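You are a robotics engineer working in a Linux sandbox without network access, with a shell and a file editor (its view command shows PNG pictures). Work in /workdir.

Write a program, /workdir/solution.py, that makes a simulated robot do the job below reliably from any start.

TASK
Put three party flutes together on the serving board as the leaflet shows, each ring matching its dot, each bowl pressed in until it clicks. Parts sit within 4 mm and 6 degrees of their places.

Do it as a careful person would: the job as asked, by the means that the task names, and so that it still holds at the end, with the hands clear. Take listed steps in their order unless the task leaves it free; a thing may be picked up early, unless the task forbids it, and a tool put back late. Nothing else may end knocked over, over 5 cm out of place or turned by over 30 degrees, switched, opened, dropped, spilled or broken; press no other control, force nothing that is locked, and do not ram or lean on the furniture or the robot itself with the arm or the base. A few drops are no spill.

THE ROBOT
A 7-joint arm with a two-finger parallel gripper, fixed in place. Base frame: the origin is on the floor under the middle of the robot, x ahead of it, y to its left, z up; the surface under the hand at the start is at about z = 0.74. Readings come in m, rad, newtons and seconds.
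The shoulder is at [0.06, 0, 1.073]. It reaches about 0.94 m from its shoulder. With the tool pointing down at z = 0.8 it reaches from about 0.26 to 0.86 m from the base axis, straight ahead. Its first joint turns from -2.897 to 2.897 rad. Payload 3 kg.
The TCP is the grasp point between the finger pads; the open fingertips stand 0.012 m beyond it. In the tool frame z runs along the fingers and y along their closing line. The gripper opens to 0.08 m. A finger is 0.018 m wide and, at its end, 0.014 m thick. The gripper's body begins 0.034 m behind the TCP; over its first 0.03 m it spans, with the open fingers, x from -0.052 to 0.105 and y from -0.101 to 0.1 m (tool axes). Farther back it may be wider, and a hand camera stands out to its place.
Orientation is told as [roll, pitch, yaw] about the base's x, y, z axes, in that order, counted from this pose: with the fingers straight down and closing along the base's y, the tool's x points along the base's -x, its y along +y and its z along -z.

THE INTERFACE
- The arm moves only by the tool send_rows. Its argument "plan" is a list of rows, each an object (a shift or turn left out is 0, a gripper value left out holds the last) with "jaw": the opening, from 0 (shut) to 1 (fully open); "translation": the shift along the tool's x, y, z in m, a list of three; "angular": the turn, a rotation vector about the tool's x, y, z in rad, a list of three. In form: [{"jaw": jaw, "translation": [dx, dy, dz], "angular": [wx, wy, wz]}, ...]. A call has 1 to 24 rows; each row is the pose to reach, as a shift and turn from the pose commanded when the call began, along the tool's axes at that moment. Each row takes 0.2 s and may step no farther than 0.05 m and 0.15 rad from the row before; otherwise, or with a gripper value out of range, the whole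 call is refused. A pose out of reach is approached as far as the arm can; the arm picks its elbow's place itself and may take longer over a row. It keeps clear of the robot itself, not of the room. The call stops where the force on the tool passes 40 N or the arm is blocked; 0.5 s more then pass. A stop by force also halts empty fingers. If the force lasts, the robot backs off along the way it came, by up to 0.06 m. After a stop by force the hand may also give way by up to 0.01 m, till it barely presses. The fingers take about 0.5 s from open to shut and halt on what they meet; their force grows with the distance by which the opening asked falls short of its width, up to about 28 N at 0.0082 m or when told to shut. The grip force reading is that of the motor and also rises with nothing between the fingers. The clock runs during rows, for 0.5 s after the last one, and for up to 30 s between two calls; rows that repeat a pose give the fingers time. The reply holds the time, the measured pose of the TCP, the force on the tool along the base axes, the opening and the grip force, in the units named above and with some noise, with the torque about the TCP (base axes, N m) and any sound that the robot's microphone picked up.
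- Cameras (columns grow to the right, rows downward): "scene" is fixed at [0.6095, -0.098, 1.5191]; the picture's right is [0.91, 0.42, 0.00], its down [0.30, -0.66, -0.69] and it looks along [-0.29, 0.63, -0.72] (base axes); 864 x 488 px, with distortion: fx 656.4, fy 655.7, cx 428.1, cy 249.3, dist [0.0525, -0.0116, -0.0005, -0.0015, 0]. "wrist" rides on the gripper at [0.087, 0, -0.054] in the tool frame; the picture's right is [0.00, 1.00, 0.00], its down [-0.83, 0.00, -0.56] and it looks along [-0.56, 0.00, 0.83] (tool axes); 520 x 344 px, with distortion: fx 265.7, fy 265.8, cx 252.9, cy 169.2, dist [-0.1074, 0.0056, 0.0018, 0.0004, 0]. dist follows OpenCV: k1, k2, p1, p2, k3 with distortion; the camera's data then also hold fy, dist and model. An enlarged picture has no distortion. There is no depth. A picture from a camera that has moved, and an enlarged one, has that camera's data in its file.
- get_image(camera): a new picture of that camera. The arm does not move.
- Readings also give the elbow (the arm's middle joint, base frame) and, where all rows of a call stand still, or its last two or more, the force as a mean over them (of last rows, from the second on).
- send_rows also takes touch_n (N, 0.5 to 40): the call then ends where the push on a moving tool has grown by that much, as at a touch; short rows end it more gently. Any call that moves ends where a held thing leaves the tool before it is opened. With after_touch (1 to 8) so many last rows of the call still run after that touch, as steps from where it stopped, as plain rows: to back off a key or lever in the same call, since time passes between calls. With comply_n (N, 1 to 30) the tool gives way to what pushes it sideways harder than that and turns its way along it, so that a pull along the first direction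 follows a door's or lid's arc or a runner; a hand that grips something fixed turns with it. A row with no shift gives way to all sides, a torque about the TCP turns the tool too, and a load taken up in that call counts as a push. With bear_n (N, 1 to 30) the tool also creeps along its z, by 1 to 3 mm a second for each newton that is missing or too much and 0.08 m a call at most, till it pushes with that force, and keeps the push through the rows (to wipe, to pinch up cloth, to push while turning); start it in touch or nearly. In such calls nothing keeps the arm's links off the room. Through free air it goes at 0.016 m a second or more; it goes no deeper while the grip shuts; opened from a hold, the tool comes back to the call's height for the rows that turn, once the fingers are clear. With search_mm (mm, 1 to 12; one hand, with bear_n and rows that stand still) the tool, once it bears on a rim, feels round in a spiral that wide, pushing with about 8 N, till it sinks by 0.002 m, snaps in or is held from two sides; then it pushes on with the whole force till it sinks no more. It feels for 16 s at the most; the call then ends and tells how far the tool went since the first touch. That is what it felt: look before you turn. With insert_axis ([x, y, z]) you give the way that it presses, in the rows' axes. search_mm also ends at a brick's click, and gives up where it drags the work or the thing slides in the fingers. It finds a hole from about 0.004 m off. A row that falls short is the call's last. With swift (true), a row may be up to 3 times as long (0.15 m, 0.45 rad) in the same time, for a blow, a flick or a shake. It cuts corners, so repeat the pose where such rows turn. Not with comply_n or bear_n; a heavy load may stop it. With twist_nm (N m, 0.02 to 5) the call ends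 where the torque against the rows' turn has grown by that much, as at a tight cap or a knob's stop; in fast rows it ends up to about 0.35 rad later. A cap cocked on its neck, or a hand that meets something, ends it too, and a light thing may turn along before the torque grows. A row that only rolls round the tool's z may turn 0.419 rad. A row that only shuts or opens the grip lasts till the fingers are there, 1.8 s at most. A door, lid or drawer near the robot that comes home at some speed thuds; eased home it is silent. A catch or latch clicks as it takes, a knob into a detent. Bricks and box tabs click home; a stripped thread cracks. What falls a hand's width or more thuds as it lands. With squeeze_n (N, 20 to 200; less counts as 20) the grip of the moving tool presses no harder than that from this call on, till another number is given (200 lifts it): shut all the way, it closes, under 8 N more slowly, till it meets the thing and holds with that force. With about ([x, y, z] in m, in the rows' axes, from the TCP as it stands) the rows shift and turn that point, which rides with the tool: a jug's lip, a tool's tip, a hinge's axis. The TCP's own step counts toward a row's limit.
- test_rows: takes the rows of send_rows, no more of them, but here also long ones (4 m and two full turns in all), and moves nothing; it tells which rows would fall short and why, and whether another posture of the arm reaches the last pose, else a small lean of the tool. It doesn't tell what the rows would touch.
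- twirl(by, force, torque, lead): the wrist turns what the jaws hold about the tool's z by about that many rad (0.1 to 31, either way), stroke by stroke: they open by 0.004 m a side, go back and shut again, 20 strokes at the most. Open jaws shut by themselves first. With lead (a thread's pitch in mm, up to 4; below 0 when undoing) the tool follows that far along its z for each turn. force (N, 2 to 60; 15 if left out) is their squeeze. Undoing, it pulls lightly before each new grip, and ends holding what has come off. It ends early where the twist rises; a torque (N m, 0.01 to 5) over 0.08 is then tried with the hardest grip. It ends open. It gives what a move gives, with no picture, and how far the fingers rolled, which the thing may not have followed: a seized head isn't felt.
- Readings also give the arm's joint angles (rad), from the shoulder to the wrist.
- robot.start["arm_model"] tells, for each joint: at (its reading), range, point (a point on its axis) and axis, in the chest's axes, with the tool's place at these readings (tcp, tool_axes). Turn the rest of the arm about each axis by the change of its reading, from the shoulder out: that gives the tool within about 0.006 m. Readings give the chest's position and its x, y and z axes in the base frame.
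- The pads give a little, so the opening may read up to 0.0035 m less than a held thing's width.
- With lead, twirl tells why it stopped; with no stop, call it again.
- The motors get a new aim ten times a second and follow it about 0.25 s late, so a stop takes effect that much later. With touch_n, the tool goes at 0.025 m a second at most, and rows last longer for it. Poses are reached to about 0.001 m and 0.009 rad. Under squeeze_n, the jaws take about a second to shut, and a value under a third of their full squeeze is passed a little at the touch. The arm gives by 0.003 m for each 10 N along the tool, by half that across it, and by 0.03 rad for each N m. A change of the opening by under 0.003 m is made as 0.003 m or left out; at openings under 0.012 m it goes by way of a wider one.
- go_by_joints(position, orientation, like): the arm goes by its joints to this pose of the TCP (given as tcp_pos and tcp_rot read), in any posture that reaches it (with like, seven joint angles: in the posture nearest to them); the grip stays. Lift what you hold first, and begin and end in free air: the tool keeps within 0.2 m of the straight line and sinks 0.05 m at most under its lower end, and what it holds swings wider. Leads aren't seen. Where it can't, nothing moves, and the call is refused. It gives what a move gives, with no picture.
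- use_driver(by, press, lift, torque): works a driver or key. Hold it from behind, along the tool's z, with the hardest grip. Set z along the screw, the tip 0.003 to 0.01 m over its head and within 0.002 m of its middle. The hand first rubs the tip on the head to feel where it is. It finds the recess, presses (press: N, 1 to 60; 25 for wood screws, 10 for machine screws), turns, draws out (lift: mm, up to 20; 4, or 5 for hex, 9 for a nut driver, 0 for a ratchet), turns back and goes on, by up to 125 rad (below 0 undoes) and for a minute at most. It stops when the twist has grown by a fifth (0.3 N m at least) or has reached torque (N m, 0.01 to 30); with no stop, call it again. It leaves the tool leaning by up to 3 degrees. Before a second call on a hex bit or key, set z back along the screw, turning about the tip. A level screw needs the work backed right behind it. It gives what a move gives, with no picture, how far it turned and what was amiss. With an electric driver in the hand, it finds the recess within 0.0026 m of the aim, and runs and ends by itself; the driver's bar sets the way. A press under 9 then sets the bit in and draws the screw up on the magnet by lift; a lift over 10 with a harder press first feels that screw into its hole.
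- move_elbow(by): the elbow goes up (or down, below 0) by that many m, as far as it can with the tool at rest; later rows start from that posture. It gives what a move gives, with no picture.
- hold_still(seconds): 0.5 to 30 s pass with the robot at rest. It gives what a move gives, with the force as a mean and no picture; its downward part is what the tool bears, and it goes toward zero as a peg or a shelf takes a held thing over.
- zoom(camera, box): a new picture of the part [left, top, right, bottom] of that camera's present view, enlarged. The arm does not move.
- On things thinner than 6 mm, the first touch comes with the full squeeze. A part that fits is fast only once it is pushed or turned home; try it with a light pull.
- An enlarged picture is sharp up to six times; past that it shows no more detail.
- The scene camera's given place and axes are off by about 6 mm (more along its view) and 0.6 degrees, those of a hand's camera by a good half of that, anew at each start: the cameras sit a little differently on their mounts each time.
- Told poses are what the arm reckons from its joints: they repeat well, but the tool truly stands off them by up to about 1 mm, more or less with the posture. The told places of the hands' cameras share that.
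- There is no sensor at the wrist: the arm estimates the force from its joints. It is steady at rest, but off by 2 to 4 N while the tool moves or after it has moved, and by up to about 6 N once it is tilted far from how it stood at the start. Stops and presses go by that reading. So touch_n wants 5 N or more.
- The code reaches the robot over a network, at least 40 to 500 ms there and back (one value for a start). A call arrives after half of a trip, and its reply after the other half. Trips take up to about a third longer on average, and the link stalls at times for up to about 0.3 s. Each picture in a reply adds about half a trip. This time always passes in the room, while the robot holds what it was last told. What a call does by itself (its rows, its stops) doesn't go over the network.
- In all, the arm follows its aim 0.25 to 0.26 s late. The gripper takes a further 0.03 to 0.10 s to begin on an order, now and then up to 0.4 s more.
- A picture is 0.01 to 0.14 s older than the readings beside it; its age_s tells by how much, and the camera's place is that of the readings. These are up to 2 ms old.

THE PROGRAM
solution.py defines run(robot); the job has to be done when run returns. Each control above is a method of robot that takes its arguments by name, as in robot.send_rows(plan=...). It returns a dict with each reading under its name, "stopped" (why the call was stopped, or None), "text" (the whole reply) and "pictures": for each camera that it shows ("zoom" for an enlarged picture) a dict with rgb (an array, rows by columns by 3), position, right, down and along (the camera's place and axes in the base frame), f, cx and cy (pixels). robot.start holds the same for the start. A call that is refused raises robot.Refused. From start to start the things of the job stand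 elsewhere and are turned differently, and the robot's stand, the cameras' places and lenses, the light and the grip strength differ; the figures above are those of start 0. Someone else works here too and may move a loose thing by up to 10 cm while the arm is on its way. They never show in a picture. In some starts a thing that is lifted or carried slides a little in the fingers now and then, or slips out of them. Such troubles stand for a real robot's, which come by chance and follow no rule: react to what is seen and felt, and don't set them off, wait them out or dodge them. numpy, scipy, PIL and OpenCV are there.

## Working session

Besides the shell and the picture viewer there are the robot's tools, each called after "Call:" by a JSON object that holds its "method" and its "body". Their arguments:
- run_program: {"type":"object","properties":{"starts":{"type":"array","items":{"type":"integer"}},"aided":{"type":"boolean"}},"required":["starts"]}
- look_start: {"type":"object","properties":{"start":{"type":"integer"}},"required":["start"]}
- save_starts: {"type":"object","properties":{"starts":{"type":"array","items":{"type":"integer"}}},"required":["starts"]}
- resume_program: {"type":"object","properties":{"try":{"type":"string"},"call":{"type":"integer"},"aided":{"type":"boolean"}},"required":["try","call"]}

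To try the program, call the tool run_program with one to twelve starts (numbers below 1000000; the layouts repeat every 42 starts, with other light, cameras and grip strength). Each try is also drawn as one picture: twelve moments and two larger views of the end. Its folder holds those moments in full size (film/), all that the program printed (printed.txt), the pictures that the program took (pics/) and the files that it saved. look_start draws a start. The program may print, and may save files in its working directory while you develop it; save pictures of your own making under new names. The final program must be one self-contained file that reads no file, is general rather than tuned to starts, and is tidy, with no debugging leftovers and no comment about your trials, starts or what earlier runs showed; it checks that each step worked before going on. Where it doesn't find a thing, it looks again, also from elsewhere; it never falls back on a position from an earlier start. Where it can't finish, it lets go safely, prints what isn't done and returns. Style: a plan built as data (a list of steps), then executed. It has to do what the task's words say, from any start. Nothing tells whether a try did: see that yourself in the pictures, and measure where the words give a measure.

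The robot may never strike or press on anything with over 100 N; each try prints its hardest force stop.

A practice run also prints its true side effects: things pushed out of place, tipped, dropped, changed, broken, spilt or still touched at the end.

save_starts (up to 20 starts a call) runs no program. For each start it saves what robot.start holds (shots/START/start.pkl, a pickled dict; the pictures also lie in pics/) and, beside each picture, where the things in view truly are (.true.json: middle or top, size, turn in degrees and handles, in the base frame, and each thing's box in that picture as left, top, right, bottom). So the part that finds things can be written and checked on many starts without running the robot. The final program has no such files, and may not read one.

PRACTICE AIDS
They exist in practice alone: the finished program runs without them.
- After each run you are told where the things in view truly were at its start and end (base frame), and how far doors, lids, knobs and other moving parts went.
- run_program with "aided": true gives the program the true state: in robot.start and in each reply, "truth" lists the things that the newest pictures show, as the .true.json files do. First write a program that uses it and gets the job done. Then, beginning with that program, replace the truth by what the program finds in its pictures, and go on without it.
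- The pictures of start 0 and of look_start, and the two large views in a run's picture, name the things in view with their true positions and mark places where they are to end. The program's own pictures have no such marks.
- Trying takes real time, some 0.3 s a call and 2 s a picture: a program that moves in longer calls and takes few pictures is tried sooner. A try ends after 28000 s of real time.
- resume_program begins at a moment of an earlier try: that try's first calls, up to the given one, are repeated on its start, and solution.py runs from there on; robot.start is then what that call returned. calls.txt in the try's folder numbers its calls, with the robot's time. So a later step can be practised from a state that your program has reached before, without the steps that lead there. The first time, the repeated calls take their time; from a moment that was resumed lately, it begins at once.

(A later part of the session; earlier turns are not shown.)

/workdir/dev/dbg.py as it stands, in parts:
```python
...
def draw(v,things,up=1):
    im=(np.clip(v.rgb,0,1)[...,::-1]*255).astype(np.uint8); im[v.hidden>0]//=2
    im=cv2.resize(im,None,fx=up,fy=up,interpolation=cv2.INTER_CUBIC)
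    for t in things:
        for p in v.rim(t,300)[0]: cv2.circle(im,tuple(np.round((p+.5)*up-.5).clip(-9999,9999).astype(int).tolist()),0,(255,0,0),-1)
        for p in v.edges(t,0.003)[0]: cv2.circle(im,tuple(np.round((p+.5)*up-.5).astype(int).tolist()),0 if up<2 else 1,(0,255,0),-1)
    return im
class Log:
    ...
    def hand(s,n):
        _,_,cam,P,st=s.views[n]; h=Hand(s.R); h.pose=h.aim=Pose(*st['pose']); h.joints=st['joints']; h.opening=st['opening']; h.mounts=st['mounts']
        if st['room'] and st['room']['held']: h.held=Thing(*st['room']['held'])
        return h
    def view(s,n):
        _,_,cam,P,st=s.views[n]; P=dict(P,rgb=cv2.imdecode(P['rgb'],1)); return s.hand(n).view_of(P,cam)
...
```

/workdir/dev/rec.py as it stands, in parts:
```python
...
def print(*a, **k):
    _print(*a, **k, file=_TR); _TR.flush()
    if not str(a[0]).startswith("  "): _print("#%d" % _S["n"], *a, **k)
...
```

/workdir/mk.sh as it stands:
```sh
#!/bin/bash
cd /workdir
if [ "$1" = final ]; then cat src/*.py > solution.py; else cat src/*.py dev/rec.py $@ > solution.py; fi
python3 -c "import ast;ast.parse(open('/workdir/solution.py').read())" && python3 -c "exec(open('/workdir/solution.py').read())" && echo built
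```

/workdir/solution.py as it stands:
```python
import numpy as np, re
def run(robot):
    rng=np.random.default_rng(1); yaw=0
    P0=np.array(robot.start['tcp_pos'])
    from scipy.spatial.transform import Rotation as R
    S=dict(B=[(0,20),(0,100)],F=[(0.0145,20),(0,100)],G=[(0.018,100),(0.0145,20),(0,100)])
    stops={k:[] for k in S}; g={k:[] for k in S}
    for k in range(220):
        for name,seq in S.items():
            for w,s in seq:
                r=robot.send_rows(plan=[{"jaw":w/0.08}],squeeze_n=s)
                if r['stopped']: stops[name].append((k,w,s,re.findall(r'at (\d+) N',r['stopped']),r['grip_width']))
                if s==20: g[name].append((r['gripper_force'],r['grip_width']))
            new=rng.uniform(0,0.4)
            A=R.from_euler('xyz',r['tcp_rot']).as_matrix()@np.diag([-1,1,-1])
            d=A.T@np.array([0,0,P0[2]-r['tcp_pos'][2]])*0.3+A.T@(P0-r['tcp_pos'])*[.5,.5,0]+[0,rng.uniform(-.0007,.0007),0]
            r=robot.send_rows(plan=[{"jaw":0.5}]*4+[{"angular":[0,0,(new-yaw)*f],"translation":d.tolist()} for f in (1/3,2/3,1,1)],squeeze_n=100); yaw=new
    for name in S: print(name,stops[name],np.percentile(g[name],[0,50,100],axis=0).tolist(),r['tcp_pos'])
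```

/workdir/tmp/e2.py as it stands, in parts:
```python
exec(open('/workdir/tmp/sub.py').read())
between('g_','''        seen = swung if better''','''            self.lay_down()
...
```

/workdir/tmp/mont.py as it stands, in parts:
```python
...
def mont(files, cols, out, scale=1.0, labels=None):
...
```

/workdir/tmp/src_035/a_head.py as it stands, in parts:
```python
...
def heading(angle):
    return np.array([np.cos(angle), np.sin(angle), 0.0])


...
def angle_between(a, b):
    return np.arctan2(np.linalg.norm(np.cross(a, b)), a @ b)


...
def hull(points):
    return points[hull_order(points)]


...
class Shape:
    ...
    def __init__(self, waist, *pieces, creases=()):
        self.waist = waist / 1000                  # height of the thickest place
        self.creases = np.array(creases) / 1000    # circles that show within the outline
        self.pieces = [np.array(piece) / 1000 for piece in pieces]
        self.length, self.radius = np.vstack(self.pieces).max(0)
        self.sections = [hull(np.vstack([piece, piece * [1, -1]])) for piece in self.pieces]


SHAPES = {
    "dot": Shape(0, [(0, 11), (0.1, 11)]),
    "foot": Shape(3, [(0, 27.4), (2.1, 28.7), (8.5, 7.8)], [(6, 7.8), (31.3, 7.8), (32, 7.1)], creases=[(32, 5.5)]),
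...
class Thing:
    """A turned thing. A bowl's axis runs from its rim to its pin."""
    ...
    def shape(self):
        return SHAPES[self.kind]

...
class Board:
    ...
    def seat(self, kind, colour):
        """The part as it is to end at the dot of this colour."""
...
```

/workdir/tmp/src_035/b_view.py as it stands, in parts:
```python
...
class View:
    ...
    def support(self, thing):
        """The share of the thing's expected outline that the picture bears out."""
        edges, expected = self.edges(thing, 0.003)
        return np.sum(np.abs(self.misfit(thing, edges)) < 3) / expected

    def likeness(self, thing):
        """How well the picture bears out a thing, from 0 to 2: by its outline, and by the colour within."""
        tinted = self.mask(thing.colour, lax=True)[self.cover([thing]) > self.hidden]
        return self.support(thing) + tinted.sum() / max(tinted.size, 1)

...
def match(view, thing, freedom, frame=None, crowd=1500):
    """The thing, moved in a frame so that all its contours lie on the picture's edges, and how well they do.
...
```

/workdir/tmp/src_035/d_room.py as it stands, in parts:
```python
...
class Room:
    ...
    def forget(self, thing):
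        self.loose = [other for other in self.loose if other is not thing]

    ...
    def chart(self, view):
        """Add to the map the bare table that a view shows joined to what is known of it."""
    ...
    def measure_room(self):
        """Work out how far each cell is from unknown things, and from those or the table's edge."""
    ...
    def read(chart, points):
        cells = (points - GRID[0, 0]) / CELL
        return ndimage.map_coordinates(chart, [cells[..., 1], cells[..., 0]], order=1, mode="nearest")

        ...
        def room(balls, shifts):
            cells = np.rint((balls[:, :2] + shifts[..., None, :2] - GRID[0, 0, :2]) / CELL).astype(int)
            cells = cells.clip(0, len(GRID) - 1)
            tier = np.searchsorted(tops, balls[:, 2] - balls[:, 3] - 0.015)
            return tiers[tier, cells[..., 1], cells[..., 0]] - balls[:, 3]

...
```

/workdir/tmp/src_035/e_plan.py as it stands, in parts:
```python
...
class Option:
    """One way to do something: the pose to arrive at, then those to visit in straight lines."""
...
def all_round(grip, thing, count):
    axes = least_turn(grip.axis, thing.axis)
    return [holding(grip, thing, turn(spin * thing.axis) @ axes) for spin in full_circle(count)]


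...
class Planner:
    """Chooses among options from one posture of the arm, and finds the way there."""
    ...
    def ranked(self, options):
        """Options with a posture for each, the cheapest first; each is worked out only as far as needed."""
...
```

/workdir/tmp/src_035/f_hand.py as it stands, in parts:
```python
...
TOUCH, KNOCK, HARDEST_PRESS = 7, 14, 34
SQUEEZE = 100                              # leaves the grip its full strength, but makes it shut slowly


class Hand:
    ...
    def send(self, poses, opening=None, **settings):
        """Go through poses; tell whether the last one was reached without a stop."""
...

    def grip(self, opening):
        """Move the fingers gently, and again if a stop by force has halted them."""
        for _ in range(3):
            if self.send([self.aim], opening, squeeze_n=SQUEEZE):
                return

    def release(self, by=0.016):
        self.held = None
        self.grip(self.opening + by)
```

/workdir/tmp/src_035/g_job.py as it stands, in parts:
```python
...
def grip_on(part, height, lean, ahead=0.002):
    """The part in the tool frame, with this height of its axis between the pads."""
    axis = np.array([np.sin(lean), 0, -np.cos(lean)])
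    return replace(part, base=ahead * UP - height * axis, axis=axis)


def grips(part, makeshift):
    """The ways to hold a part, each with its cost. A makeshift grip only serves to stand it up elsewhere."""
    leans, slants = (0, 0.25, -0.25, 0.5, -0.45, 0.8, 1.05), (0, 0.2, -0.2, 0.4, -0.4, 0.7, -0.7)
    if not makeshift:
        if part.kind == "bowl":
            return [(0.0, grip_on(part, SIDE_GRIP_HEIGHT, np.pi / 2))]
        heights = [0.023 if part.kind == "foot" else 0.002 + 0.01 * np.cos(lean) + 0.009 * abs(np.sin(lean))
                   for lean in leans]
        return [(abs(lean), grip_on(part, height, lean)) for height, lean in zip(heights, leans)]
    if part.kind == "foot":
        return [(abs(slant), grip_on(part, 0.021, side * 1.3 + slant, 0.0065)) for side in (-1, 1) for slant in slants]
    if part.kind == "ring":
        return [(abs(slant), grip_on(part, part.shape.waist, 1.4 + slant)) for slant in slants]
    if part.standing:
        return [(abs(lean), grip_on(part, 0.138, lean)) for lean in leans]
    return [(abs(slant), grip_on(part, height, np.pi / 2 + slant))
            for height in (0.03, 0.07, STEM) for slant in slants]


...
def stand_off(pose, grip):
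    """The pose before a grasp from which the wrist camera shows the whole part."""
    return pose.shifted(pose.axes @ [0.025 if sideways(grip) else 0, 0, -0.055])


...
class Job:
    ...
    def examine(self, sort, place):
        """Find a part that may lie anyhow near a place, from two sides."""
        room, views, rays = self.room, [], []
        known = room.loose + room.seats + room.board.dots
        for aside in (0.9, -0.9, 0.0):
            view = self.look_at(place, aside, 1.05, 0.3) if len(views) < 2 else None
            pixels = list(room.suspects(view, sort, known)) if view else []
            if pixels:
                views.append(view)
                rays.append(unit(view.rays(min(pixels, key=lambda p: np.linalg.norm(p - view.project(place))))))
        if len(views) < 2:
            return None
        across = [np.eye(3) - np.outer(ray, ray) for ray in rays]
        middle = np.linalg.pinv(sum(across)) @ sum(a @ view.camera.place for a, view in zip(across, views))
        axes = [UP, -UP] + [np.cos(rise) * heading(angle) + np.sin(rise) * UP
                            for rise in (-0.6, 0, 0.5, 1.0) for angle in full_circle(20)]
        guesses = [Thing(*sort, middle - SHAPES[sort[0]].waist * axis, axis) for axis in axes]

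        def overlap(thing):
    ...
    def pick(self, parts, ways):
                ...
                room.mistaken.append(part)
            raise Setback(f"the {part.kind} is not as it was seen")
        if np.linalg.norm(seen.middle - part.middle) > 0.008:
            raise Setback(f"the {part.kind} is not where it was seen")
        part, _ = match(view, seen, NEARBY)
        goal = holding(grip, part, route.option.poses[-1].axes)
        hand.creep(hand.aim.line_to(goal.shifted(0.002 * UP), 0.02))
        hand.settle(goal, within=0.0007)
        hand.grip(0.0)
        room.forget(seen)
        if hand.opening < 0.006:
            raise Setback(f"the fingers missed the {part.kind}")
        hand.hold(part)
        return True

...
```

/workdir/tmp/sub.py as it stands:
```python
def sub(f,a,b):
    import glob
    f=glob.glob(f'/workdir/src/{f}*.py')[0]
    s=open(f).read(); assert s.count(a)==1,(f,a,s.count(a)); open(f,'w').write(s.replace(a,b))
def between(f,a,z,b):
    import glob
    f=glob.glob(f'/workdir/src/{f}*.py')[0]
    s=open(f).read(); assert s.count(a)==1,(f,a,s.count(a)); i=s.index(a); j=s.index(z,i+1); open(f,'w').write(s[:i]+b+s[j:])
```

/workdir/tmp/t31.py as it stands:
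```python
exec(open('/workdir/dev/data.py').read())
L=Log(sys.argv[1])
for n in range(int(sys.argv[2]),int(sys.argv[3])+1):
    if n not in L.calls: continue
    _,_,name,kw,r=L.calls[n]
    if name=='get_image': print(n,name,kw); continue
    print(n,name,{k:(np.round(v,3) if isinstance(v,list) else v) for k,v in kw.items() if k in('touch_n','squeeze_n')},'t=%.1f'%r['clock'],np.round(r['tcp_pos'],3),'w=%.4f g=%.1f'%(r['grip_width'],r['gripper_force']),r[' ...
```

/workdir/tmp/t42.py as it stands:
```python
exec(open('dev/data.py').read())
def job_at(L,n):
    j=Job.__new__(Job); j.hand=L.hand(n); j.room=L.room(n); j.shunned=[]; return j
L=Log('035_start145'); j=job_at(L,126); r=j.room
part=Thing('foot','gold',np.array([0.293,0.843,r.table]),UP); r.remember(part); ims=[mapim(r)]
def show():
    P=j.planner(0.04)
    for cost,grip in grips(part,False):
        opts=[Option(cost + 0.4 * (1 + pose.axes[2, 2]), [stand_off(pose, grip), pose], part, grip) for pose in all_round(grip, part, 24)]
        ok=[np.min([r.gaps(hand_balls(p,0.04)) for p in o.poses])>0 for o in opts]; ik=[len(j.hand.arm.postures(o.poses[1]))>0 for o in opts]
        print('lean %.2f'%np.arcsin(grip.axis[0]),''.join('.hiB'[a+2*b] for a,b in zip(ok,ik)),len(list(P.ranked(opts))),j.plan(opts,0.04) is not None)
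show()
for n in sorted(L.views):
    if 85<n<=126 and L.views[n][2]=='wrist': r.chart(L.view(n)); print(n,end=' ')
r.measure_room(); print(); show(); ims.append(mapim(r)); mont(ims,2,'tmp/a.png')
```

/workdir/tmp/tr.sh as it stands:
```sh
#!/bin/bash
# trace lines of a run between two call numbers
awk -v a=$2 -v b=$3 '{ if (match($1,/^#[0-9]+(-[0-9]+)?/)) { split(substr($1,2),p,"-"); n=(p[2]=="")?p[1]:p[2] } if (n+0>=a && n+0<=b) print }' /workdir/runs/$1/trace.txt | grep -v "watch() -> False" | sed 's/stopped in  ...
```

```bash
cd /workdir && cat > tmp/e3.py <<'EOF'
exec(open('/workdir/tmp/sub.py').read())
sub('a_','''        self.sections = [hull(np.vstack([piece, piece * [1, -1]])) for piece in self.pieces]
''','''        self.sections = [hull(np.vstack([piece, piece * [1, -1]])) for piece in self.pieces]

    def width(self, height):
        return 2 * max(np.interp(min(height, self.length - 0.002), *piece.T, 0, 0) for piece in self.pieces)
''')
sub('f_','''SQUEEZE = 100                              # leaves the grip its full strength, but makes it shut slowly
''','''LIGHT_SQUEEZE, FULL_SQUEEZE = 20, 100
''')
between('f_','''    def grip(self, opening):''','''    def release(''','''    def grip(self, opening, squeeze=FULL_SQUEEZE):
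        """Move the fingers, and again if a stop by force has halted them."""
        for _ in range(3):
            if self.send([self.aim], opening, squeeze_n=squeeze):
                return

    def clasp(self, width):
        """Ease the fingers onto a thing of this width before they squeeze it."""
        self.grip(width + 0.003)
        self.grip(width - 0.0015, LIGHT_SQUEEZE)
        self.grip(0.0)

''')
sub('g_','''        hand.grip(0.0)
        room.forget(seen)
''','''        hand.clasp(part.shape.width(-grip.base @ grip.axis))
        room.forget(seen)
''')
sub('g_','''            hand.grip(0.0)
            hand.release()
''','''            hand.clasp(2 * part.shape.radius)
            hand.release()
''')
sub('g_','''            if pixels:
                views.append(view)
''','''            if pixels:
                room.chart(view)
                views.append(view)
''')
sub('g_','(0, 0.25, -0.25, 0.5, -0.45, 0.8, 1.05)','(0, 0.25, -0.25, 0.5, -0.45, 0.65, 0.8, 0.95)')
EOF
python3 tmp/e3.py; grep -n "grip(" src/*.py | cut -c1-120; tmp/tr.sh 035_start145 86 130 120 | grep "examine\|search"; sed -i 's/if 85<n<=126/if n in (119,122)/' tmp/t42.py; python3 tmp/t42.py; python3 - <<'EOF'
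exec(open('dev/data.py').read())
for k,c in PARTS:
  for ax in (UP,heading(0)):
    t=Thing(k,c,np.zeros(3),ax)
    print(k,[sorted({round(float(1000*t.shape.width(-g.base@g.axis)),1) for _,g in grips(t,m)}) for m in (False,True)])
L=Log('035_start145'); h=L.hand(126); r=L.room(126); r.bare[:]=True; r.measure_room(); r.to_clutter[:]=1; r.loose=[]
P=Planner(h.arm,r,h.joints,0.05,None)
for k,c in list(PARTS)[::2][:2]:
  for lean in (0,0.25,0.5,0.65,0.8,0.95,1.05):
    ht=0.023 if k=="foot" else 0.002 + 0.01 * np.cos(lean) + 0.009 * abs(np.sin(lean)); out=[]
    for R in np.arange(0.8,1.02,0.01):
        t=Thing(k,c,R*heading(1.2)+r.table*UP,UP); g=grip_on(t,ht,lean)
        if next(P.ranked([Option(0,[stand_off(p,g),p]) for p in all_round(g,t,24)]),None): out.append(R)
    print(k,lean,round(max(out,default=0),2))
EOF
```

```text
src/f_hand.py:127:    def grip(self, opening, squeeze=FULL_SQUEEZE):
src/f_hand.py:135:        self.grip(width + 0.003)
src/f_hand.py:136:        self.grip(width - 0.0015, LIGHT_SQUEEZE)
src/f_hand.py:137:        self.grip(0.0)
src/f_hand.py:141:        self.grip(self.opening + by)
src/g_job.py:418:    def check_grip(self):
src/g_job.py:445:            self.check_grip()
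src/g_job.py:569:        self.check_grip()
#86-92 t=159 cpu=1.8 examine(('foot', 'gold'), [0.291  0.8299 0.7607]) -> foot/gold@[0.2931 0.8434 0.7407]^[0. 0. 1.] 
#83-92 t=159 cpu=2.9 search([('foot', 'gold')]) -> None 
#96-102 t=180 cpu=1.5 examine(('foot', 'gold'), [0.2877 0.829  0.7607]) -> foot/gold@[0.2932 0.8434 0.7407]^[0. 0. 1.] 
#92-102 t=180 cpu=3.1 search([('foot', 'gold')]) -> None 
#106-112 t=202 cpu=1.6 examine(('foot', 'gold'), [0.2871 0.8297 0.7607]) -> foot/gold@[0.2933 0.8432 0.7407]^[0. 0. 1.] 
#102-112 t=202 cpu=3.2 search([('foot', 'gold')]) -> None 
#116-122 t=223 cpu=1.7 examine(('foot', 'gold'), [0.2868 0.8316 0.7607]) -> foot/gold@[0.2931 0.8433 0.7407]^[0. 0. 1.] 
#112-122 t=223 cpu=3.3 search([('foot', 'gold')]) -> None 
lean 0.00 ........................ 0 False
lean 0.25 ........................ 0 False
lean -0.25 ........................ 0 False
lean 0.50 .....i.................. 0 False
lean -0.45 ........................ 0 False
lean 0.65 ...iiii................. 0 False
lean 0.80 ...iiiii................ 0 False
lean 0.95 ..iiiiii................ 0 False
119 122 
lean 0.00 ..hh.....hhhhhhh.....hh. 0 False
lean 0.25 ..hh................hhh. 0 False
lean -0.25 ........hhhhhhhh........ 0 False
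lean 0.50 ..hhhi..............hhh. 0 False
lean -0.45 ........hhhhhhhhh....... 0 False
lean 0.65 hhhBBii.............hhhh 10 True
lean 0.80 hhhBBiii...........hhhhh 10 True
lean 0.95 hhBBBBii...........hhhhh 12 True
foot [[15.6], [15.6]]
foot [[15.6], [15.6]]
bowl [[47.0], [13.4]]
bowl [[47.0], [10.6, 42.1, 42.4, 42.6, 42.8, 42.9, 43.1, 43.3, 47.9, 48.0]]
ring [[31.0], [31.0]]
ring [[31.0], [31.0]]
ring [[31.0], [31.0]]
ring [[31.0], [31.0]]
ring [[31.0], [31.0]]
ring [[31.0], [31.0]]
foot 0 0.81
foot 0.25 0.86
foot 0.5 0.89
foot 0.65 0.9
foot 0.8 0.91
foot 0.95 0.91
foot 1.05 0
ring 0 0.81
ring 0.25 0.86
ring 0.5 0.89
ring 0.65 0.9
ring 0.8 0.91
ring 0.95 0
ring 1.05 0
```

```bash
cd /workdir && ./mk.sh && rm -f trace.txt
```

```text
built
```

Call:
{"method": "run_program", "body": {"starts": [145,142,153,154,155,156,157,158,159,160,161,162]}}

```text
start 145: the program ran to its end; ended at 663 s after 390 calls; force stops 0; side effects: none; picture: runs/039_start145/film.png
truly, at the start (base frame, m): serving board middle [0.311, 0.474, 0.749], turned -152.0 degrees; flute foot middle [0.214, 0.601, 0.756], turned 147.0 degrees; red marker ring middle [0.386, 0.331, 0.745], turned 102.0 degrees; flute foot middle [0.32, 0.76, 0.756], turned -31.0 degrees; teal marker ring middle [0.499, 0.436, 0.745], turned -84.0 degrees; flute foot middle [0.167, 0.729, 0.756], turned -141.0 degrees; purple marker ring middle [0.63, 0.471, 0.745], turned 11.0 degrees; flute bowl middle [0.457, 0.365, 0.816], turned -32.0 degrees; flute bowl middle [0.518, 0.262, 0.816], turned -68.0 degrees; flute bowl middle [0.545, 0.525, 0.816], turned -68.0 degrees
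truly, at the end (base frame, m): serving board middle [0.311, 0.474, 0.749], turned -152.0 degrees; flute foot middle [0.393, 0.506, 0.768], turned 137.0 degrees; red marker ring middle [0.393, 0.506, 0.765], turned -112.0 degrees; flute foot middle [0.237, 0.423, 0.768], turned 80.0 degrees; teal marker ring middle [0.315, 0.464, 0.765], turned -121.0 degrees; flute foot middle [0.315, 0.464, 0.768], turned -171.0 degrees; purple marker ring middle [0.236, 0.422, 0.765], turned 79.0 degrees; flute bowl middle [0.393, 0.506, 0.848], turned 172.0 degrees; flute bowl middle [0.315, 0.464, 0.848], turned 166.0 degrees; flute bowl middle [0.237, 0.423, 0.848], turned -77.0 degrees; flute leaflet middle [0.57, 0.757, 0.873], turned -45.0 degrees
#124 put the ring at the red dot: the ring left the fingers
#136 put the ring at the red dot: the ring cannot be got at
#156 put the ring at the red dot: the hand met something on its way
#156 put the ring at the red dot: the ring cannot be got at
#174 put the ring at the red dot: the ring is not as it was seen
#390 The three flutes are put together.
#390 END calls=390 clock=662 cpu=74

start 142: the program ran to its end; ended at 457 s after 313 calls; force stops 0; side effects: none; picture: runs/039_start142/film.png
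truly, at the start (base frame, m): serving board middle [0.58, 0.131, 0.749], turned 101.0 degrees; flute foot middle [0.473, 0.44, 0.756], turned -171.0 degrees; red marker ring middle [0.506, 0.314, 0.745], turned -173.0 degrees; flute foot middle [0.687, 0.455, 0.756], turned -112.0 degrees; teal marker ring middle [0.725, 0.237, 0.745], turned 110.0 degrees; flute foot middle [0.615, 0.343, 0.756], turned 40.0 degrees; purple marker ring middle [0.613, -0.059, 0.745], turned 50.0 degrees; flute bowl middle [0.429, 0.028, 0.816], turned -69.0 degrees; flute bowl middle [0.511, -0.104, 0.816], turned -69.0 degrees; flute bowl middle [0.69, -0.085, 0.816], turned -61.0 degrees; e-shaped letter middle [0.64, -0.374, 0.794], turned -90.0 degrees; s-shaped letter middle [0.64, -0.45, 0.794], turned 90.0 degrees; r-shaped letter middle [0.64, -0.526, 0.795], turned -90.0 degrees
truly, at the end (base frame, m): serving board middle [0.58, 0.131, 0.749], turned 101.0 degrees; flute foot middle [0.553, 0.215, 0.768], turned 153.0 degrees; red marker ring middle [0.588, 0.043, 0.765], turned -176.0 degrees; flute foot middle [0.588, 0.043, 0.768], turned -150.0 degrees; teal marker ring middle [0.571, 0.129, 0.765], turned 169.0 degrees; flute foot middle [0.571, 0.128, 0.768], turned -12.0 degrees; purple marker ring middle [0.553, 0.215, 0.765], turned 151.0 degrees; flute bowl middle [0.571, 0.128, 0.848], turned 72.0 degrees; flute bowl middle [0.553, 0.215, 0.848], turned 115.0 degrees; flute bowl middle [0.588, 0.043, 0.848], turned -173.0 degrees; flute leaflet middle [0.918, 0.126, 0.873], turned -93.0 degrees
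#76 put the foot at the teal dot: the foot left the fingers
#313 The three flutes are put together.
#313 END calls=313 clock=457 cpu=57

start 153: the program ran to its end; ended at 430 s after 309 calls; force stops 0; side effects: none; picture: runs/039_start153/film.png
truly, at the start (base frame, m): serving board middle [0.381, 0.521, 0.749], turned -46.0 degrees; flute foot middle [0.269, 0.453, 0.756], turned 134.0 degrees; red marker ring middle [0.753, 0.326, 0.745], turned -45.0 degrees; flute foot middle [0.236, 0.806, 0.756], turned 45.0 degrees; teal marker ring middle [0.135, 0.518, 0.745], turned -117.0 degrees; flute foot middle [0.444, 0.622, 0.756], turned -10.0 degrees; purple marker ring middle [0.378, 0.663, 0.745], turned -52.0 degrees; flute bowl middle [0.367, 0.358, 0.816], turned -18.0 degrees; flute bowl middle [0.5, 0.319, 0.816], turned -48.0 degrees; flute bowl middle [0.564, 0.366, 0.816], turned -71.0 degrees; flute leaflet middle [0.672, 0.676, 0.873], turned -31.0 degrees
truly, at the end (base frame, m): serving board middle [0.381, 0.521, 0.749], turned -46.0 degrees; flute foot middle [0.329, 0.591, 0.768], turned 120.0 degrees; red marker ring middle [0.329, 0.592, 0.765], turned 0.0 degrees; flute foot middle [0.449, 0.464, 0.768], turned -90.0 degrees; teal marker ring middle [0.389, 0.528, 0.765], turned -140.0 degrees; flute foot middle [0.389, 0.528, 0.768], turned 34.0 degrees; purple marker ring middle [0.45, 0.464, 0.765], turned -120.0 degrees; flute bowl middle [0.329, 0.591, 0.848], turned 107.0 degrees; flute bowl middle [0.389, 0.528, 0.848], turned -146.0 degrees; flute bowl middle [0.449, 0.464, 0.848], turned -87.0 degrees; flute leaflet middle [0.672, 0.676, 0.873], turned -31.0 degrees
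#226 put the bowl at the red dot: the bowl was not seen in its place
#309 The three flutes are put together.
#309 END calls=309 clock=430 cpu=54

start 154: the program ran to its end; ended at 510 s after 347 calls; force stops 0; side effects: none; picture: runs/039_start154/film.png
truly, at the start (base frame, m): serving board middle [0.56, 0.026, 0.749], turned 169.0 degrees; flute foot middle [0.382, 0.332, 0.756], turned -28.0 degrees; red marker ring middle [0.723, 0.157, 0.745], turned 71.0 degrees; flute foot middle [0.547, 0.241, 0.756], turned 129.0 degrees; teal marker ring middle [0.661, 0.167, 0.745], turned -1.0 degrees; flute foot middle [0.415, 0.211, 0.756], turned 159.0 degrees; purple marker ring middle [0.47, 0.317, 0.745], turned 145.0 degrees; flute bowl middle [0.413, -0.128, 0.816], turned -61.0 degrees; flute bowl middle [0.505, -0.224, 0.816], turned -93.0 degrees; flute bowl middle [0.641, -0.1, 0.816], turned -87.0 degrees
truly, at the end (base frame, m): serving board middle [0.559, 0.026, 0.749], turned 169.0 degrees; flute foot middle [0.557, 0.016, 0.768], turned -28.0 degrees; red marker ring middle [0.643, 0.0, 0.765], turned 11.0 degrees; flute foot middle [0.643, 0.0, 0.768], turned 84.0 degrees; teal marker ring middle [0.556, 0.015, 0.765], turned -8.0 degrees; flute foot middle [0.47, 0.033, 0.768], turned 100.0 degrees; purple marker ring middle [0.47, 0.032, 0.765], turned 139.0 degrees; flute bowl middle [0.557, 0.016, 0.848], turned 46.0 degrees; flute bowl middle [0.47, 0.033, 0.848], turned 109.0 degrees; flute bowl middle [0.643, 0.0, 0.848], turned 101.0 degrees; flute leaflet middle [0.865, 0.151, 0.873], turned -91.0 degrees
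#198 put the bowl at the red dot: a part had to be put elsewhere first
#219 put the bowl at the red dot: a part had to be put elsewhere first
#347 The three flutes are put together.
#347 END calls=347 clock=509 cpu=70

start 155: the program ran to its end; ended at 453 s after 318 calls; force stops 0; side effects: none; picture: runs/039_start155/film.png
truly, at the start (base frame, m): 
truly, at the end (base frame, m): serving board middle [0.49, -0.073, 0.749], turned 19.0 degrees; flute foot middle [0.404, -0.092, 0.768], turned 64.0 degrees; red marker ring middle [0.404, -0.092, 0.765], turned 53.0 degrees; flute foot middle [0.487, -0.063, 0.768], turned 80.0 degrees; teal marker ring middle [0.488, -0.063, 0.765], turned 117.0 degrees; flute foot middle [0.571, -0.036, 0.768], turned 126.0 degrees; purple marker ring middle [0.571, -0.036, 0.765], turned 161.0 degrees; flute bowl middle [0.571, -0.036, 0.848], turned -175.0 degrees; flute bowl middle [0.487, -0.063, 0.848], turned 170.0 degrees; flute bowl middle [0.404, -0.092, 0.848], turned 178.0 degrees
#71 put the foot at the teal dot: the foot left the fingers
#318 The three flutes are put together.
#318 END calls=318 clock=453 cpu=54

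start 156: the program ran to its end; ended at 502 s after 352 calls; force stops 0; side effects: none; picture: runs/039_start156/film.png
truly, at the start (base frame, m): serving board middle [0.456, 0.055, 0.749], turned 115.0 degrees; flute foot middle [0.536, 0.348, 0.756], turned -120.0 degrees; red marker ring middle [0.654, -0.003, 0.745], turned -87.0 degrees; flute foot middle [0.687, 0.344, 0.756], turned 98.0 degrees; teal marker ring middle [0.546, -0.21, 0.745], turned -66.0 degrees; flute foot middle [0.701, 0.219, 0.756], turned 76.0 degrees; purple marker ring middle [0.713, -0.126, 0.745], turned 77.0 degrees; flute bowl middle [0.648, -0.061, 0.816], turned -84.0 degrees; flute bowl middle [0.569, -0.289, 0.816], turned -56.0 degrees; flute bowl middle [0.731, -0.066, 0.816], turned -94.0 degrees; e-shaped letter middle [0.64, -0.474, 0.794], turned -90.0 degrees
truly, at the end (base frame, m): serving board middle [0.456, 0.055, 0.749], turned 115.0 degrees; flute foot middle [0.447, 0.05, 0.768], turned -165.0 degrees; red marker ring middle [0.484, -0.029, 0.765], turned 138.0 degrees; flute foot middle [0.409, 0.13, 0.768], turned 143.0 degrees; teal marker ring middle [0.446, 0.05, 0.765], turned -36.0 degrees; flute foot middle [0.484, -0.029, 0.768], turned 37.0 degrees; purple marker ring middle [0.408, 0.13, 0.765], turned 165.0 degrees; flute bowl middle [0.447, 0.05, 0.848], turned 46.0 degrees; flute bowl middle [0.484, -0.029, 0.848], turned 155.0 degrees; flute bowl middle [0.409, 0.13, 0.848], turned 34.0 degrees
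#185 put the ring at the purple dot: the ring left the fingers
#352 The three flutes are put together.
#352 END calls=352 clock=502 cpu=64

start 157: the program ran to its end; ended at 455 s after 340 calls; force stops 0; side effects: none; picture: runs/039_start157/film.png
truly, at the start (base frame, m): serving board middle [0.396, 0.487, 0.749], turned -43.0 degrees; flute foot middle [0.22, 0.438, 0.756], turned 48.0 degrees; red marker ring middle [0.305, 0.327, 0.745], turned -112.0 degrees; flute foot middle [0.444, 0.63, 0.756], turned -142.0 degrees; teal marker ring middle [0.333, 0.41, 0.745], turned -5.0 degrees; flute foot middle [0.34, 0.734, 0.756], turned 45.0 degrees; purple marker ring middle [0.578, 0.54, 0.745], turned 112.0 degrees; flute bowl middle [0.474, 0.274, 0.816], turned -25.0 degrees; flute bowl middle [0.58, 0.241, 0.816], turned -27.0 degrees; flute bowl middle [0.571, 0.337, 0.816], turned -36.0 degrees; e-shaped letter middle [0.788, 0.188, 0.794], turned -45.0 degrees
truly, at the end (base frame, m): serving board middle [0.396, 0.487, 0.749], turned -43.0 degrees; flute foot middle [0.403, 0.495, 0.768], turned 43.0 degrees; red marker ring middle [0.338, 0.553, 0.765], turned -129.0 degrees; flute foot middle [0.338, 0.553, 0.768], turned -135.0 degrees; teal marker ring middle [0.403, 0.494, 0.765], turned -72.0 degrees; flute foot middle [0.468, 0.434, 0.768], turned 60.0 degrees; purple marker ring middle [0.468, 0.435, 0.765], turned 66.0 degrees; flute bowl middle [0.403, 0.495, 0.848], turned -144.0 degrees; flute bowl middle [0.338, 0.553, 0.848], turned -138.0 degrees; flute bowl middle [0.468, 0.434, 0.848], turned -129.0 degrees; flute leaflet middle [0.654, 0.683, 0.873], turned -48.0 degrees
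#69 put the foot at the teal dot: the foot left the fingers
#135 put the ring at the red dot: the fingers missed the ring
#340 The three flutes are put together.
#340 END calls=340 clock=455 cpu=57

start 158: the program ran to its end; ended at 438 s after 299 calls; force stops 0; side effects: none; picture: runs/039_start158/film.png
truly, at the start (base frame, m): 
truly, at the end (base frame, m): serving board middle [0.416, 0.588, 0.749], turned -51.0 degrees; flute foot middle [0.48, 0.526, 0.768], turned 91.0 degrees; red marker ring middle [0.367, 0.663, 0.765], turned 101.0 degrees; flute foot middle [0.368, 0.662, 0.768], turned 136.0 degrees; teal marker ring middle [0.424, 0.594, 0.765], turned -146.0 degrees; flute foot middle [0.424, 0.594, 0.768], turned -160.0 degrees; purple marker ring middle [0.48, 0.526, 0.765], turned -131.0 degrees; flute bowl middle [0.424, 0.594, 0.848], turned -96.0 degrees; flute bowl middle [0.368, 0.662, 0.848], turned -143.0 degrees; flute bowl middle [0.48, 0.526, 0.848], turned -154.0 degrees; flute leaflet middle [0.604, 0.816, 0.873], turned -56.0 degrees
#214 put the bowl at the red dot: the bowl was not seen in its place
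#253 put the bowl at the teal dot: the bowl was not seen in its place
#299 The three flutes are put together.
#299 END calls=299 clock=438 cpu=53

start 159: the program ran to its end; ended at 535 s after 313 calls; force stops 0; side effects: none; picture: runs/039_start159/film.png
truly, at the start (base frame, m): serving board middle [0.602, 0.104, 0.749], turned 93.0 degrees; flute foot middle [0.72, 0.251, 0.756], turned 109.0 degrees; red marker ring middle [0.817, -0.161, 0.745], turned -125.0 degrees; flute foot middle [0.766, 0.37, 0.756], turned 29.0 degrees; teal marker ring middle [0.679, 0.325, 0.745], turned 148.0 degrees; flute foot middle [0.849, 0.175, 0.756], turned 15.0 degrees; purple marker ring middle [0.825, 0.012, 0.745], turned -28.0 degrees; flute bowl middle [0.604, -0.088, 0.816], turned -82.0 degrees; flute bowl middle [0.672, -0.167, 0.816], turned -105.0 degrees; flute bowl middle [0.797, -0.081, 0.816], turned -114.0 degrees; e-shaped letter middle [0.74, -0.374, 0.794], turned -90.0 degrees
truly, at the end (base frame, m): serving board middle [0.602, 0.104, 0.749], turned 93.0 degrees; flute foot middle [0.587, 0.191, 0.768], turned 101.0 degrees; red marker ring middle [0.596, 0.016, 0.765], turned -125.0 degrees; flute foot middle [0.592, 0.104, 0.768], turned 84.0 degrees; teal marker ring middle [0.593, 0.104, 0.765], turned 128.0 degrees; flute foot middle [0.596, 0.016, 0.768], turned -70.0 degrees; purple marker ring middle [0.587, 0.192, 0.765], turned 10.0 degrees; flute bowl middle [0.592, 0.104, 0.848], turned -165.0 degrees; flute bowl middle [0.587, 0.191, 0.848], turned -150.0 degrees; flute bowl middle [0.596, 0.016, 0.848], turned -121.0 degrees; flute leaflet middle [1.032, 0.096, 0.873], turned -95.0 degrees
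#313 The three flutes are put together.
#313 END calls=313 clock=534 cpu=55

start 160: the program ran to its end; ended at 466 s after 335 calls; force stops 0; side effects: none; picture: runs/039_start160/film.png
truly, at the start (base frame, m): serving board middle [0.525, 0.17, 0.749], turned -90.0 degrees; flute foot middle [0.408, 0.053, 0.756], turned 157.0 degrees; red marker ring middle [0.565, -0.054, 0.745], turned 9.0 degrees; flute foot middle [0.585, 0.431, 0.756], turned -178.0 degrees; teal marker ring middle [0.504, 0.522, 0.745], turned 92.0 degrees; flute foot middle [0.686, 0.287, 0.756], turned -169.0 degrees; purple marker ring middle [0.316, 0.264, 0.745], turned 50.0 degrees; flute bowl middle [0.488, -0.028, 0.816], turned -84.0 degrees; flute bowl middle [0.498, -0.134, 0.816], turned -120.0 degrees; flute bowl middle [0.655, 0.073, 0.816], turned -78.0 degrees; e-shaped letter middle [0.59, -0.324, 0.794], turned -90.0 degrees; s-shaped letter middle [0.59, -0.4, 0.794], turned 90.0 degrees; r-shaped letter middle [0.59, -0.476, 0.795], turned -90.0 degrees
truly, at the end (base frame, m): serving board middle [0.525, 0.17, 0.749], turned -90.0 degrees; flute foot middle [0.536, 0.082, 0.768], turned -172.0 degrees; red marker ring middle [0.536, 0.258, 0.765], turned 61.0 degrees; flute foot middle [0.535, 0.258, 0.768], turned 159.0 degrees; teal marker ring middle [0.534, 0.169, 0.765], turned 106.0 degrees; flute foot middle [0.535, 0.169, 0.768], turned 131.0 degrees; purple marker ring middle [0.536, 0.082, 0.765], turned 110.0 degrees; flute bowl middle [0.535, 0.169, 0.848], turned -156.0 degrees; flute bowl middle [0.535, 0.258, 0.848], turned -143.0 degrees; flute bowl middle [0.536, 0.082, 0.848], turned -112.0 degrees; flute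 leaflet middle [0.864, 0.182, 0.873], turned -89.0 degrees
#91 put the foot at the purple dot: the foot left the fingers
#109 put the foot at the purple dot: the foot left the fingers
#118 put the foot at the purple dot: the foot is not as it was seen
#335 The three flutes are put together.
#335 END calls=335 clock=466 cpu=63

start 161: the program ran to its end; ended at 446 s after 293 calls; force stops 0; side effects: none; picture: runs/039_start161/film.png
truly, at the start (base frame, m): 
truly, at the end (base frame, m): serving board middle [0.426, 0.378, 0.749], turned -170.0 degrees; flute foot middle [0.428, 0.368, 0.768], turned -27.0 degrees; red marker ring middle [0.515, 0.382, 0.765], turned 67.0 degrees; flute foot middle [0.515, 0.382, 0.768], turned 132.0 degrees; teal marker ring middle [0.429, 0.368, 0.765], turned -126.0 degrees; flute foot middle [0.341, 0.353, 0.768], turned -51.0 degrees; purple marker ring middle [0.342, 0.353, 0.765], turned 59.0 degrees; flute bowl middle [0.515, 0.382, 0.848], turned -118.0 degrees; flute bowl middle [0.428, 0.368, 0.848], turned -153.0 degrees; flute bowl middle [0.341, 0.353, 0.848], turned -111.0 degrees
#293 The three flutes are put together.
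#293 END calls=293 clock=445 cpu=52

start 162: the program ran to its end; ended at 500 s after 316 calls; force stops 0; side effects: none; picture: runs/039_start162/film.png
truly, at the start (base frame, m): serving board middle [0.38, 0.58, 0.749], turned -44.0 degrees; flute foot middle [0.519, 0.662, 0.756], turned -98.0 degrees; red marker ring middle [0.321, 0.483, 0.745], turned -154.0 degrees; flute foot middle [0.097, 0.774, 0.756], turned -178.0 degrees; teal marker ring middle [0.346, 0.763, 0.745], turned 147.0 degrees; flute foot middle [0.245, 0.744, 0.756], turned -162.0 degrees; purple marker ring middle [0.477, 0.27, 0.745], turned 79.0 degrees; flute bowl middle [0.385, 0.424, 0.816], turned -37.0 degrees; flute bowl middle [0.634, 0.369, 0.816], turned -58.0 degrees; flute bowl middle [0.601, 0.46, 0.816], turned -34.0 degrees
truly, at the end (base frame, m): serving board middle [0.38, 0.58, 0.749], turned -44.0 degrees; flute foot middle [0.449, 0.526, 0.768], turned -176.0 degrees; red marker ring middle [0.325, 0.648, 0.765], turned -117.0 degrees; flute foot middle [0.388, 0.587, 0.768], turned -155.0 degrees; teal marker ring middle [0.388, 0.587, 0.765], turned 65.0 degrees; flute foot middle [0.324, 0.648, 0.768], turned -169.0 degrees; purple marker ring middle [0.449, 0.525, 0.765], turned 90.0 degrees; flute bowl middle [0.324, 0.648, 0.848], turned -122.0 degrees; flute bowl middle [0.388, 0.587, 0.848], turned -136.0 degrees; flute bowl middle [0.449, 0.526, 0.848], turned -126.0 degrees; flute leaflet middle [0.682, 0.759, 0.873], turned -54.0 degrees
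#55 put the foot at the teal dot: the foot is not as it was seen
#265 put the bowl at the teal dot: the bowl was not seen in its place
#316 The three flutes are put together.
#316 END calls=316 clock=499 cpu=56
```

```bash
cd /workdir; cp -r src tmp/src_039; tmp/tr.sh 039_start145 120 190 170 | grep -v "plan(\|^bowl\|^ring/[tp]\|RAISED" | head -24; python3 tmp/t31.py 039_start157 128 136 | cut -c1-110; tmp/tr.sh 039_start157 135 150 150 | grep "ring/red"; cat > tmp/t43.py <<'EOF'
exec(open('dev/data.py').read())
ims=[];lab=[]
for run,n,c in (('039_start153',226,'red'),('039_start158',214,'red'),('039_start158',253,'teal'),('039_start162',265,'teal'),('033_start138',279,'red')):
    L=Log(run); v=L.view(n); r=L.room(n); seat=r.board.seat('bowl',c); seen,s=match(v,seat,SEATED)
    print(run,n,'off',(1000*(seen.middle-seat.middle)).round(1),'ang %.3f support %.2f like seat %.2f seen %.2f'%(angle_between(seen.axis,seat.axis),v.support(seen),v.likeness(seat),v.likeness(seen)))
    if len(ims)<2: ims.append(draw(v,[seat],1)); lab.append(n)
L=Log('039_start145')
for n in [k for k in sorted(L.views) if 130<k<175 and L.views[k][2]=='wrist'][1::2][:4]:
    v=L.view(n); r=L.room(n); ims.append(draw(v,[t for t in r.loose if t.kind=='ring'],1)); lab.append(n)
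mont(ims,3,'tmp/a.png',labels=lab)
EOF
python3 tmp/t43.py
```

```text
#106-120 t=193 cpu=1.7 pick([1 ring], [8 ring]) -> True w=0.0300 q=[ 0.36  0.5   0.35  2.4  -1.3   0.38 -0.97]
#122 stop=row 20: the held thing left the tool; the commanded pose is now the measured one heard=None F=[-1.7, -0.5, -0.7]
put the ring at the red dot: the ring left the fingers
#129-136 t=224 cpu=1.1 examine(('ring', 'red'), [0.3531 0.5026 0.7608]) -> ring/red@[0.3526 0.502  0.7583]^[0.034 0.03  0.999] 
#124-136 t=224 cpu=1.7 search([('ring', 'red')]) -> None 
ring/red@[0.3526 0.502  0.7583]^[0.034 0.03  0.999]
#136-136 t=224 cpu=0.4 pick([1 ring], [8 ring]) -> False w=0.0800 q=[ 0.59  0.18  0.55  2.17 -0.04  0.86  1.1 ]
put the ring at the red dot: the ring cannot be got at
#140-147 t=243 cpu=1.0 examine(('ring', 'red'), [0.3538 0.5026 0.7608]) -> ring/red@[0.3544 0.5024 0.7604]^[-0.506 -0.084  0.858] 
#136-147 t=243 cpu=1.7 search([('ring', 'red')]) -> None 
ring/red@[0.3544 0.5024 0.7604]^[-0.506 -0.084  0.858]
#155 stop=row 1: TOUCH heard=None F=[0.1, -0.8, 4.0]
put the ring at the red dot: the hand met something on its way
#156-156 t=262 cpu=0.4 pick([1 ring], [8 ring]) -> False w=0.0490 q=[ 0.62  0.77  0.52  1.81 -0.6   1.02 -1.68]
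#156-156 t=262 cpu=0.4 pick([1 ring], [7 ring]) -> False w=0.0490 q=[ 0.62  0.77  0.52  1.81 -0.6   1.02 -1.68]
put the ring at the red dot: the ring cannot be got at
#161-168 t=287 cpu=1.0 examine(('ring', 'red'), [0.3539 0.5041 0.7608]) -> ring/red@[0.3545 0.5027 0.7596]^[-0.463 -0.067  0.884] 
#156-168 t=287 cpu=1.6 search([('ring', 'red')]) -> None 
ring/red@[0.3545 0.5027 0.7596]^[-0.463 -0.067  0.884]
put the ring at the red dot: the ring is not as it was seen
#179-186 t=323 cpu=1.1 examine(('ring', 'red'), [0.3534 0.5039 0.7608]) -> ring/red@[0.3547 0.5028 0.7594]^[-0.49  -0.153  0.858] 
#174-186 t=323 cpu=1.6 search([('ring', 'red')]) -> None 
ring/red@[0.3547 0.5028 0.7594]^[-0.49  -0.153  0.858]
128 send_rows {} t=173.0 [0.309 0.34  0.834] w=0.0500 g=0.1 [-0.6, -0.1, -0.9] None None 
129 send_rows {'touch_n': 14} t=174.6 [0.308 0.34  0.809] w=0.0500 g=0.1 [-0.4, -1.8, 0.3] None None 
130 get_image {'camera': 'wrist'}
131 send_rows {'touch_n': 14} t=177.8 [0.305 0.327 0.757] w=0.0500 g=0.0 [0.4, -0.8, 1.7] None None 
132 send_rows {'touch_n': 14} t=178.6 [0.305 0.327 0.756] w=0.0500 g=0.1 [0.2, -0.5, 1.4] None None 
133 send_rows {'squeeze_n': 100} t=179.6 [0.305 0.326 0.755] w=0.0340 g=0.0 [0.3, -0.7, 0.8] None None 
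134 send_rows {'squeeze_n': 20} t=180.5 [0.305 0.326 0.755] w=0.0299 g=0.1 [0.4, -0.9, 0.8] None None 
135 send_rows {'squeeze_n': 100} t=181.9 [0.305 0.326 0.755] w=0.0000 g=28.1 [0.2, -0.7, 0.7] None None 
136 send_rows {} t=184.0 [0.304 0.326 0.963] w=0.0000 g=28.0 [-0.8, -0.1, -0.8] None None 
ring/red@[0.3901 0.3256 0.74  ]^[0. 0. 1.]
039_start153 226 off [-0.6 -4.2 -0.8] ang 0.014 support 0.99 like seat 1.74 seen 1.93
039_start158 214 off [-1.2 -4.3 -0.6] ang 0.009 support 0.99 like seat 1.72 seen 1.92
039_start158 253 off [-0.9 -4.  -0.6] ang 0.019 support 0.97 like seat 1.71 seen 1.90
039_start162 265 off [ 0.2 -4.5 -0.6] ang 0.005 support 1.00 like seat 1.84 seen 1.95
033_start138 279 off [ 3.5 -1.7 -1. ] ang 0.009 support 0.90 like seat 1.71 seen 1.81
```

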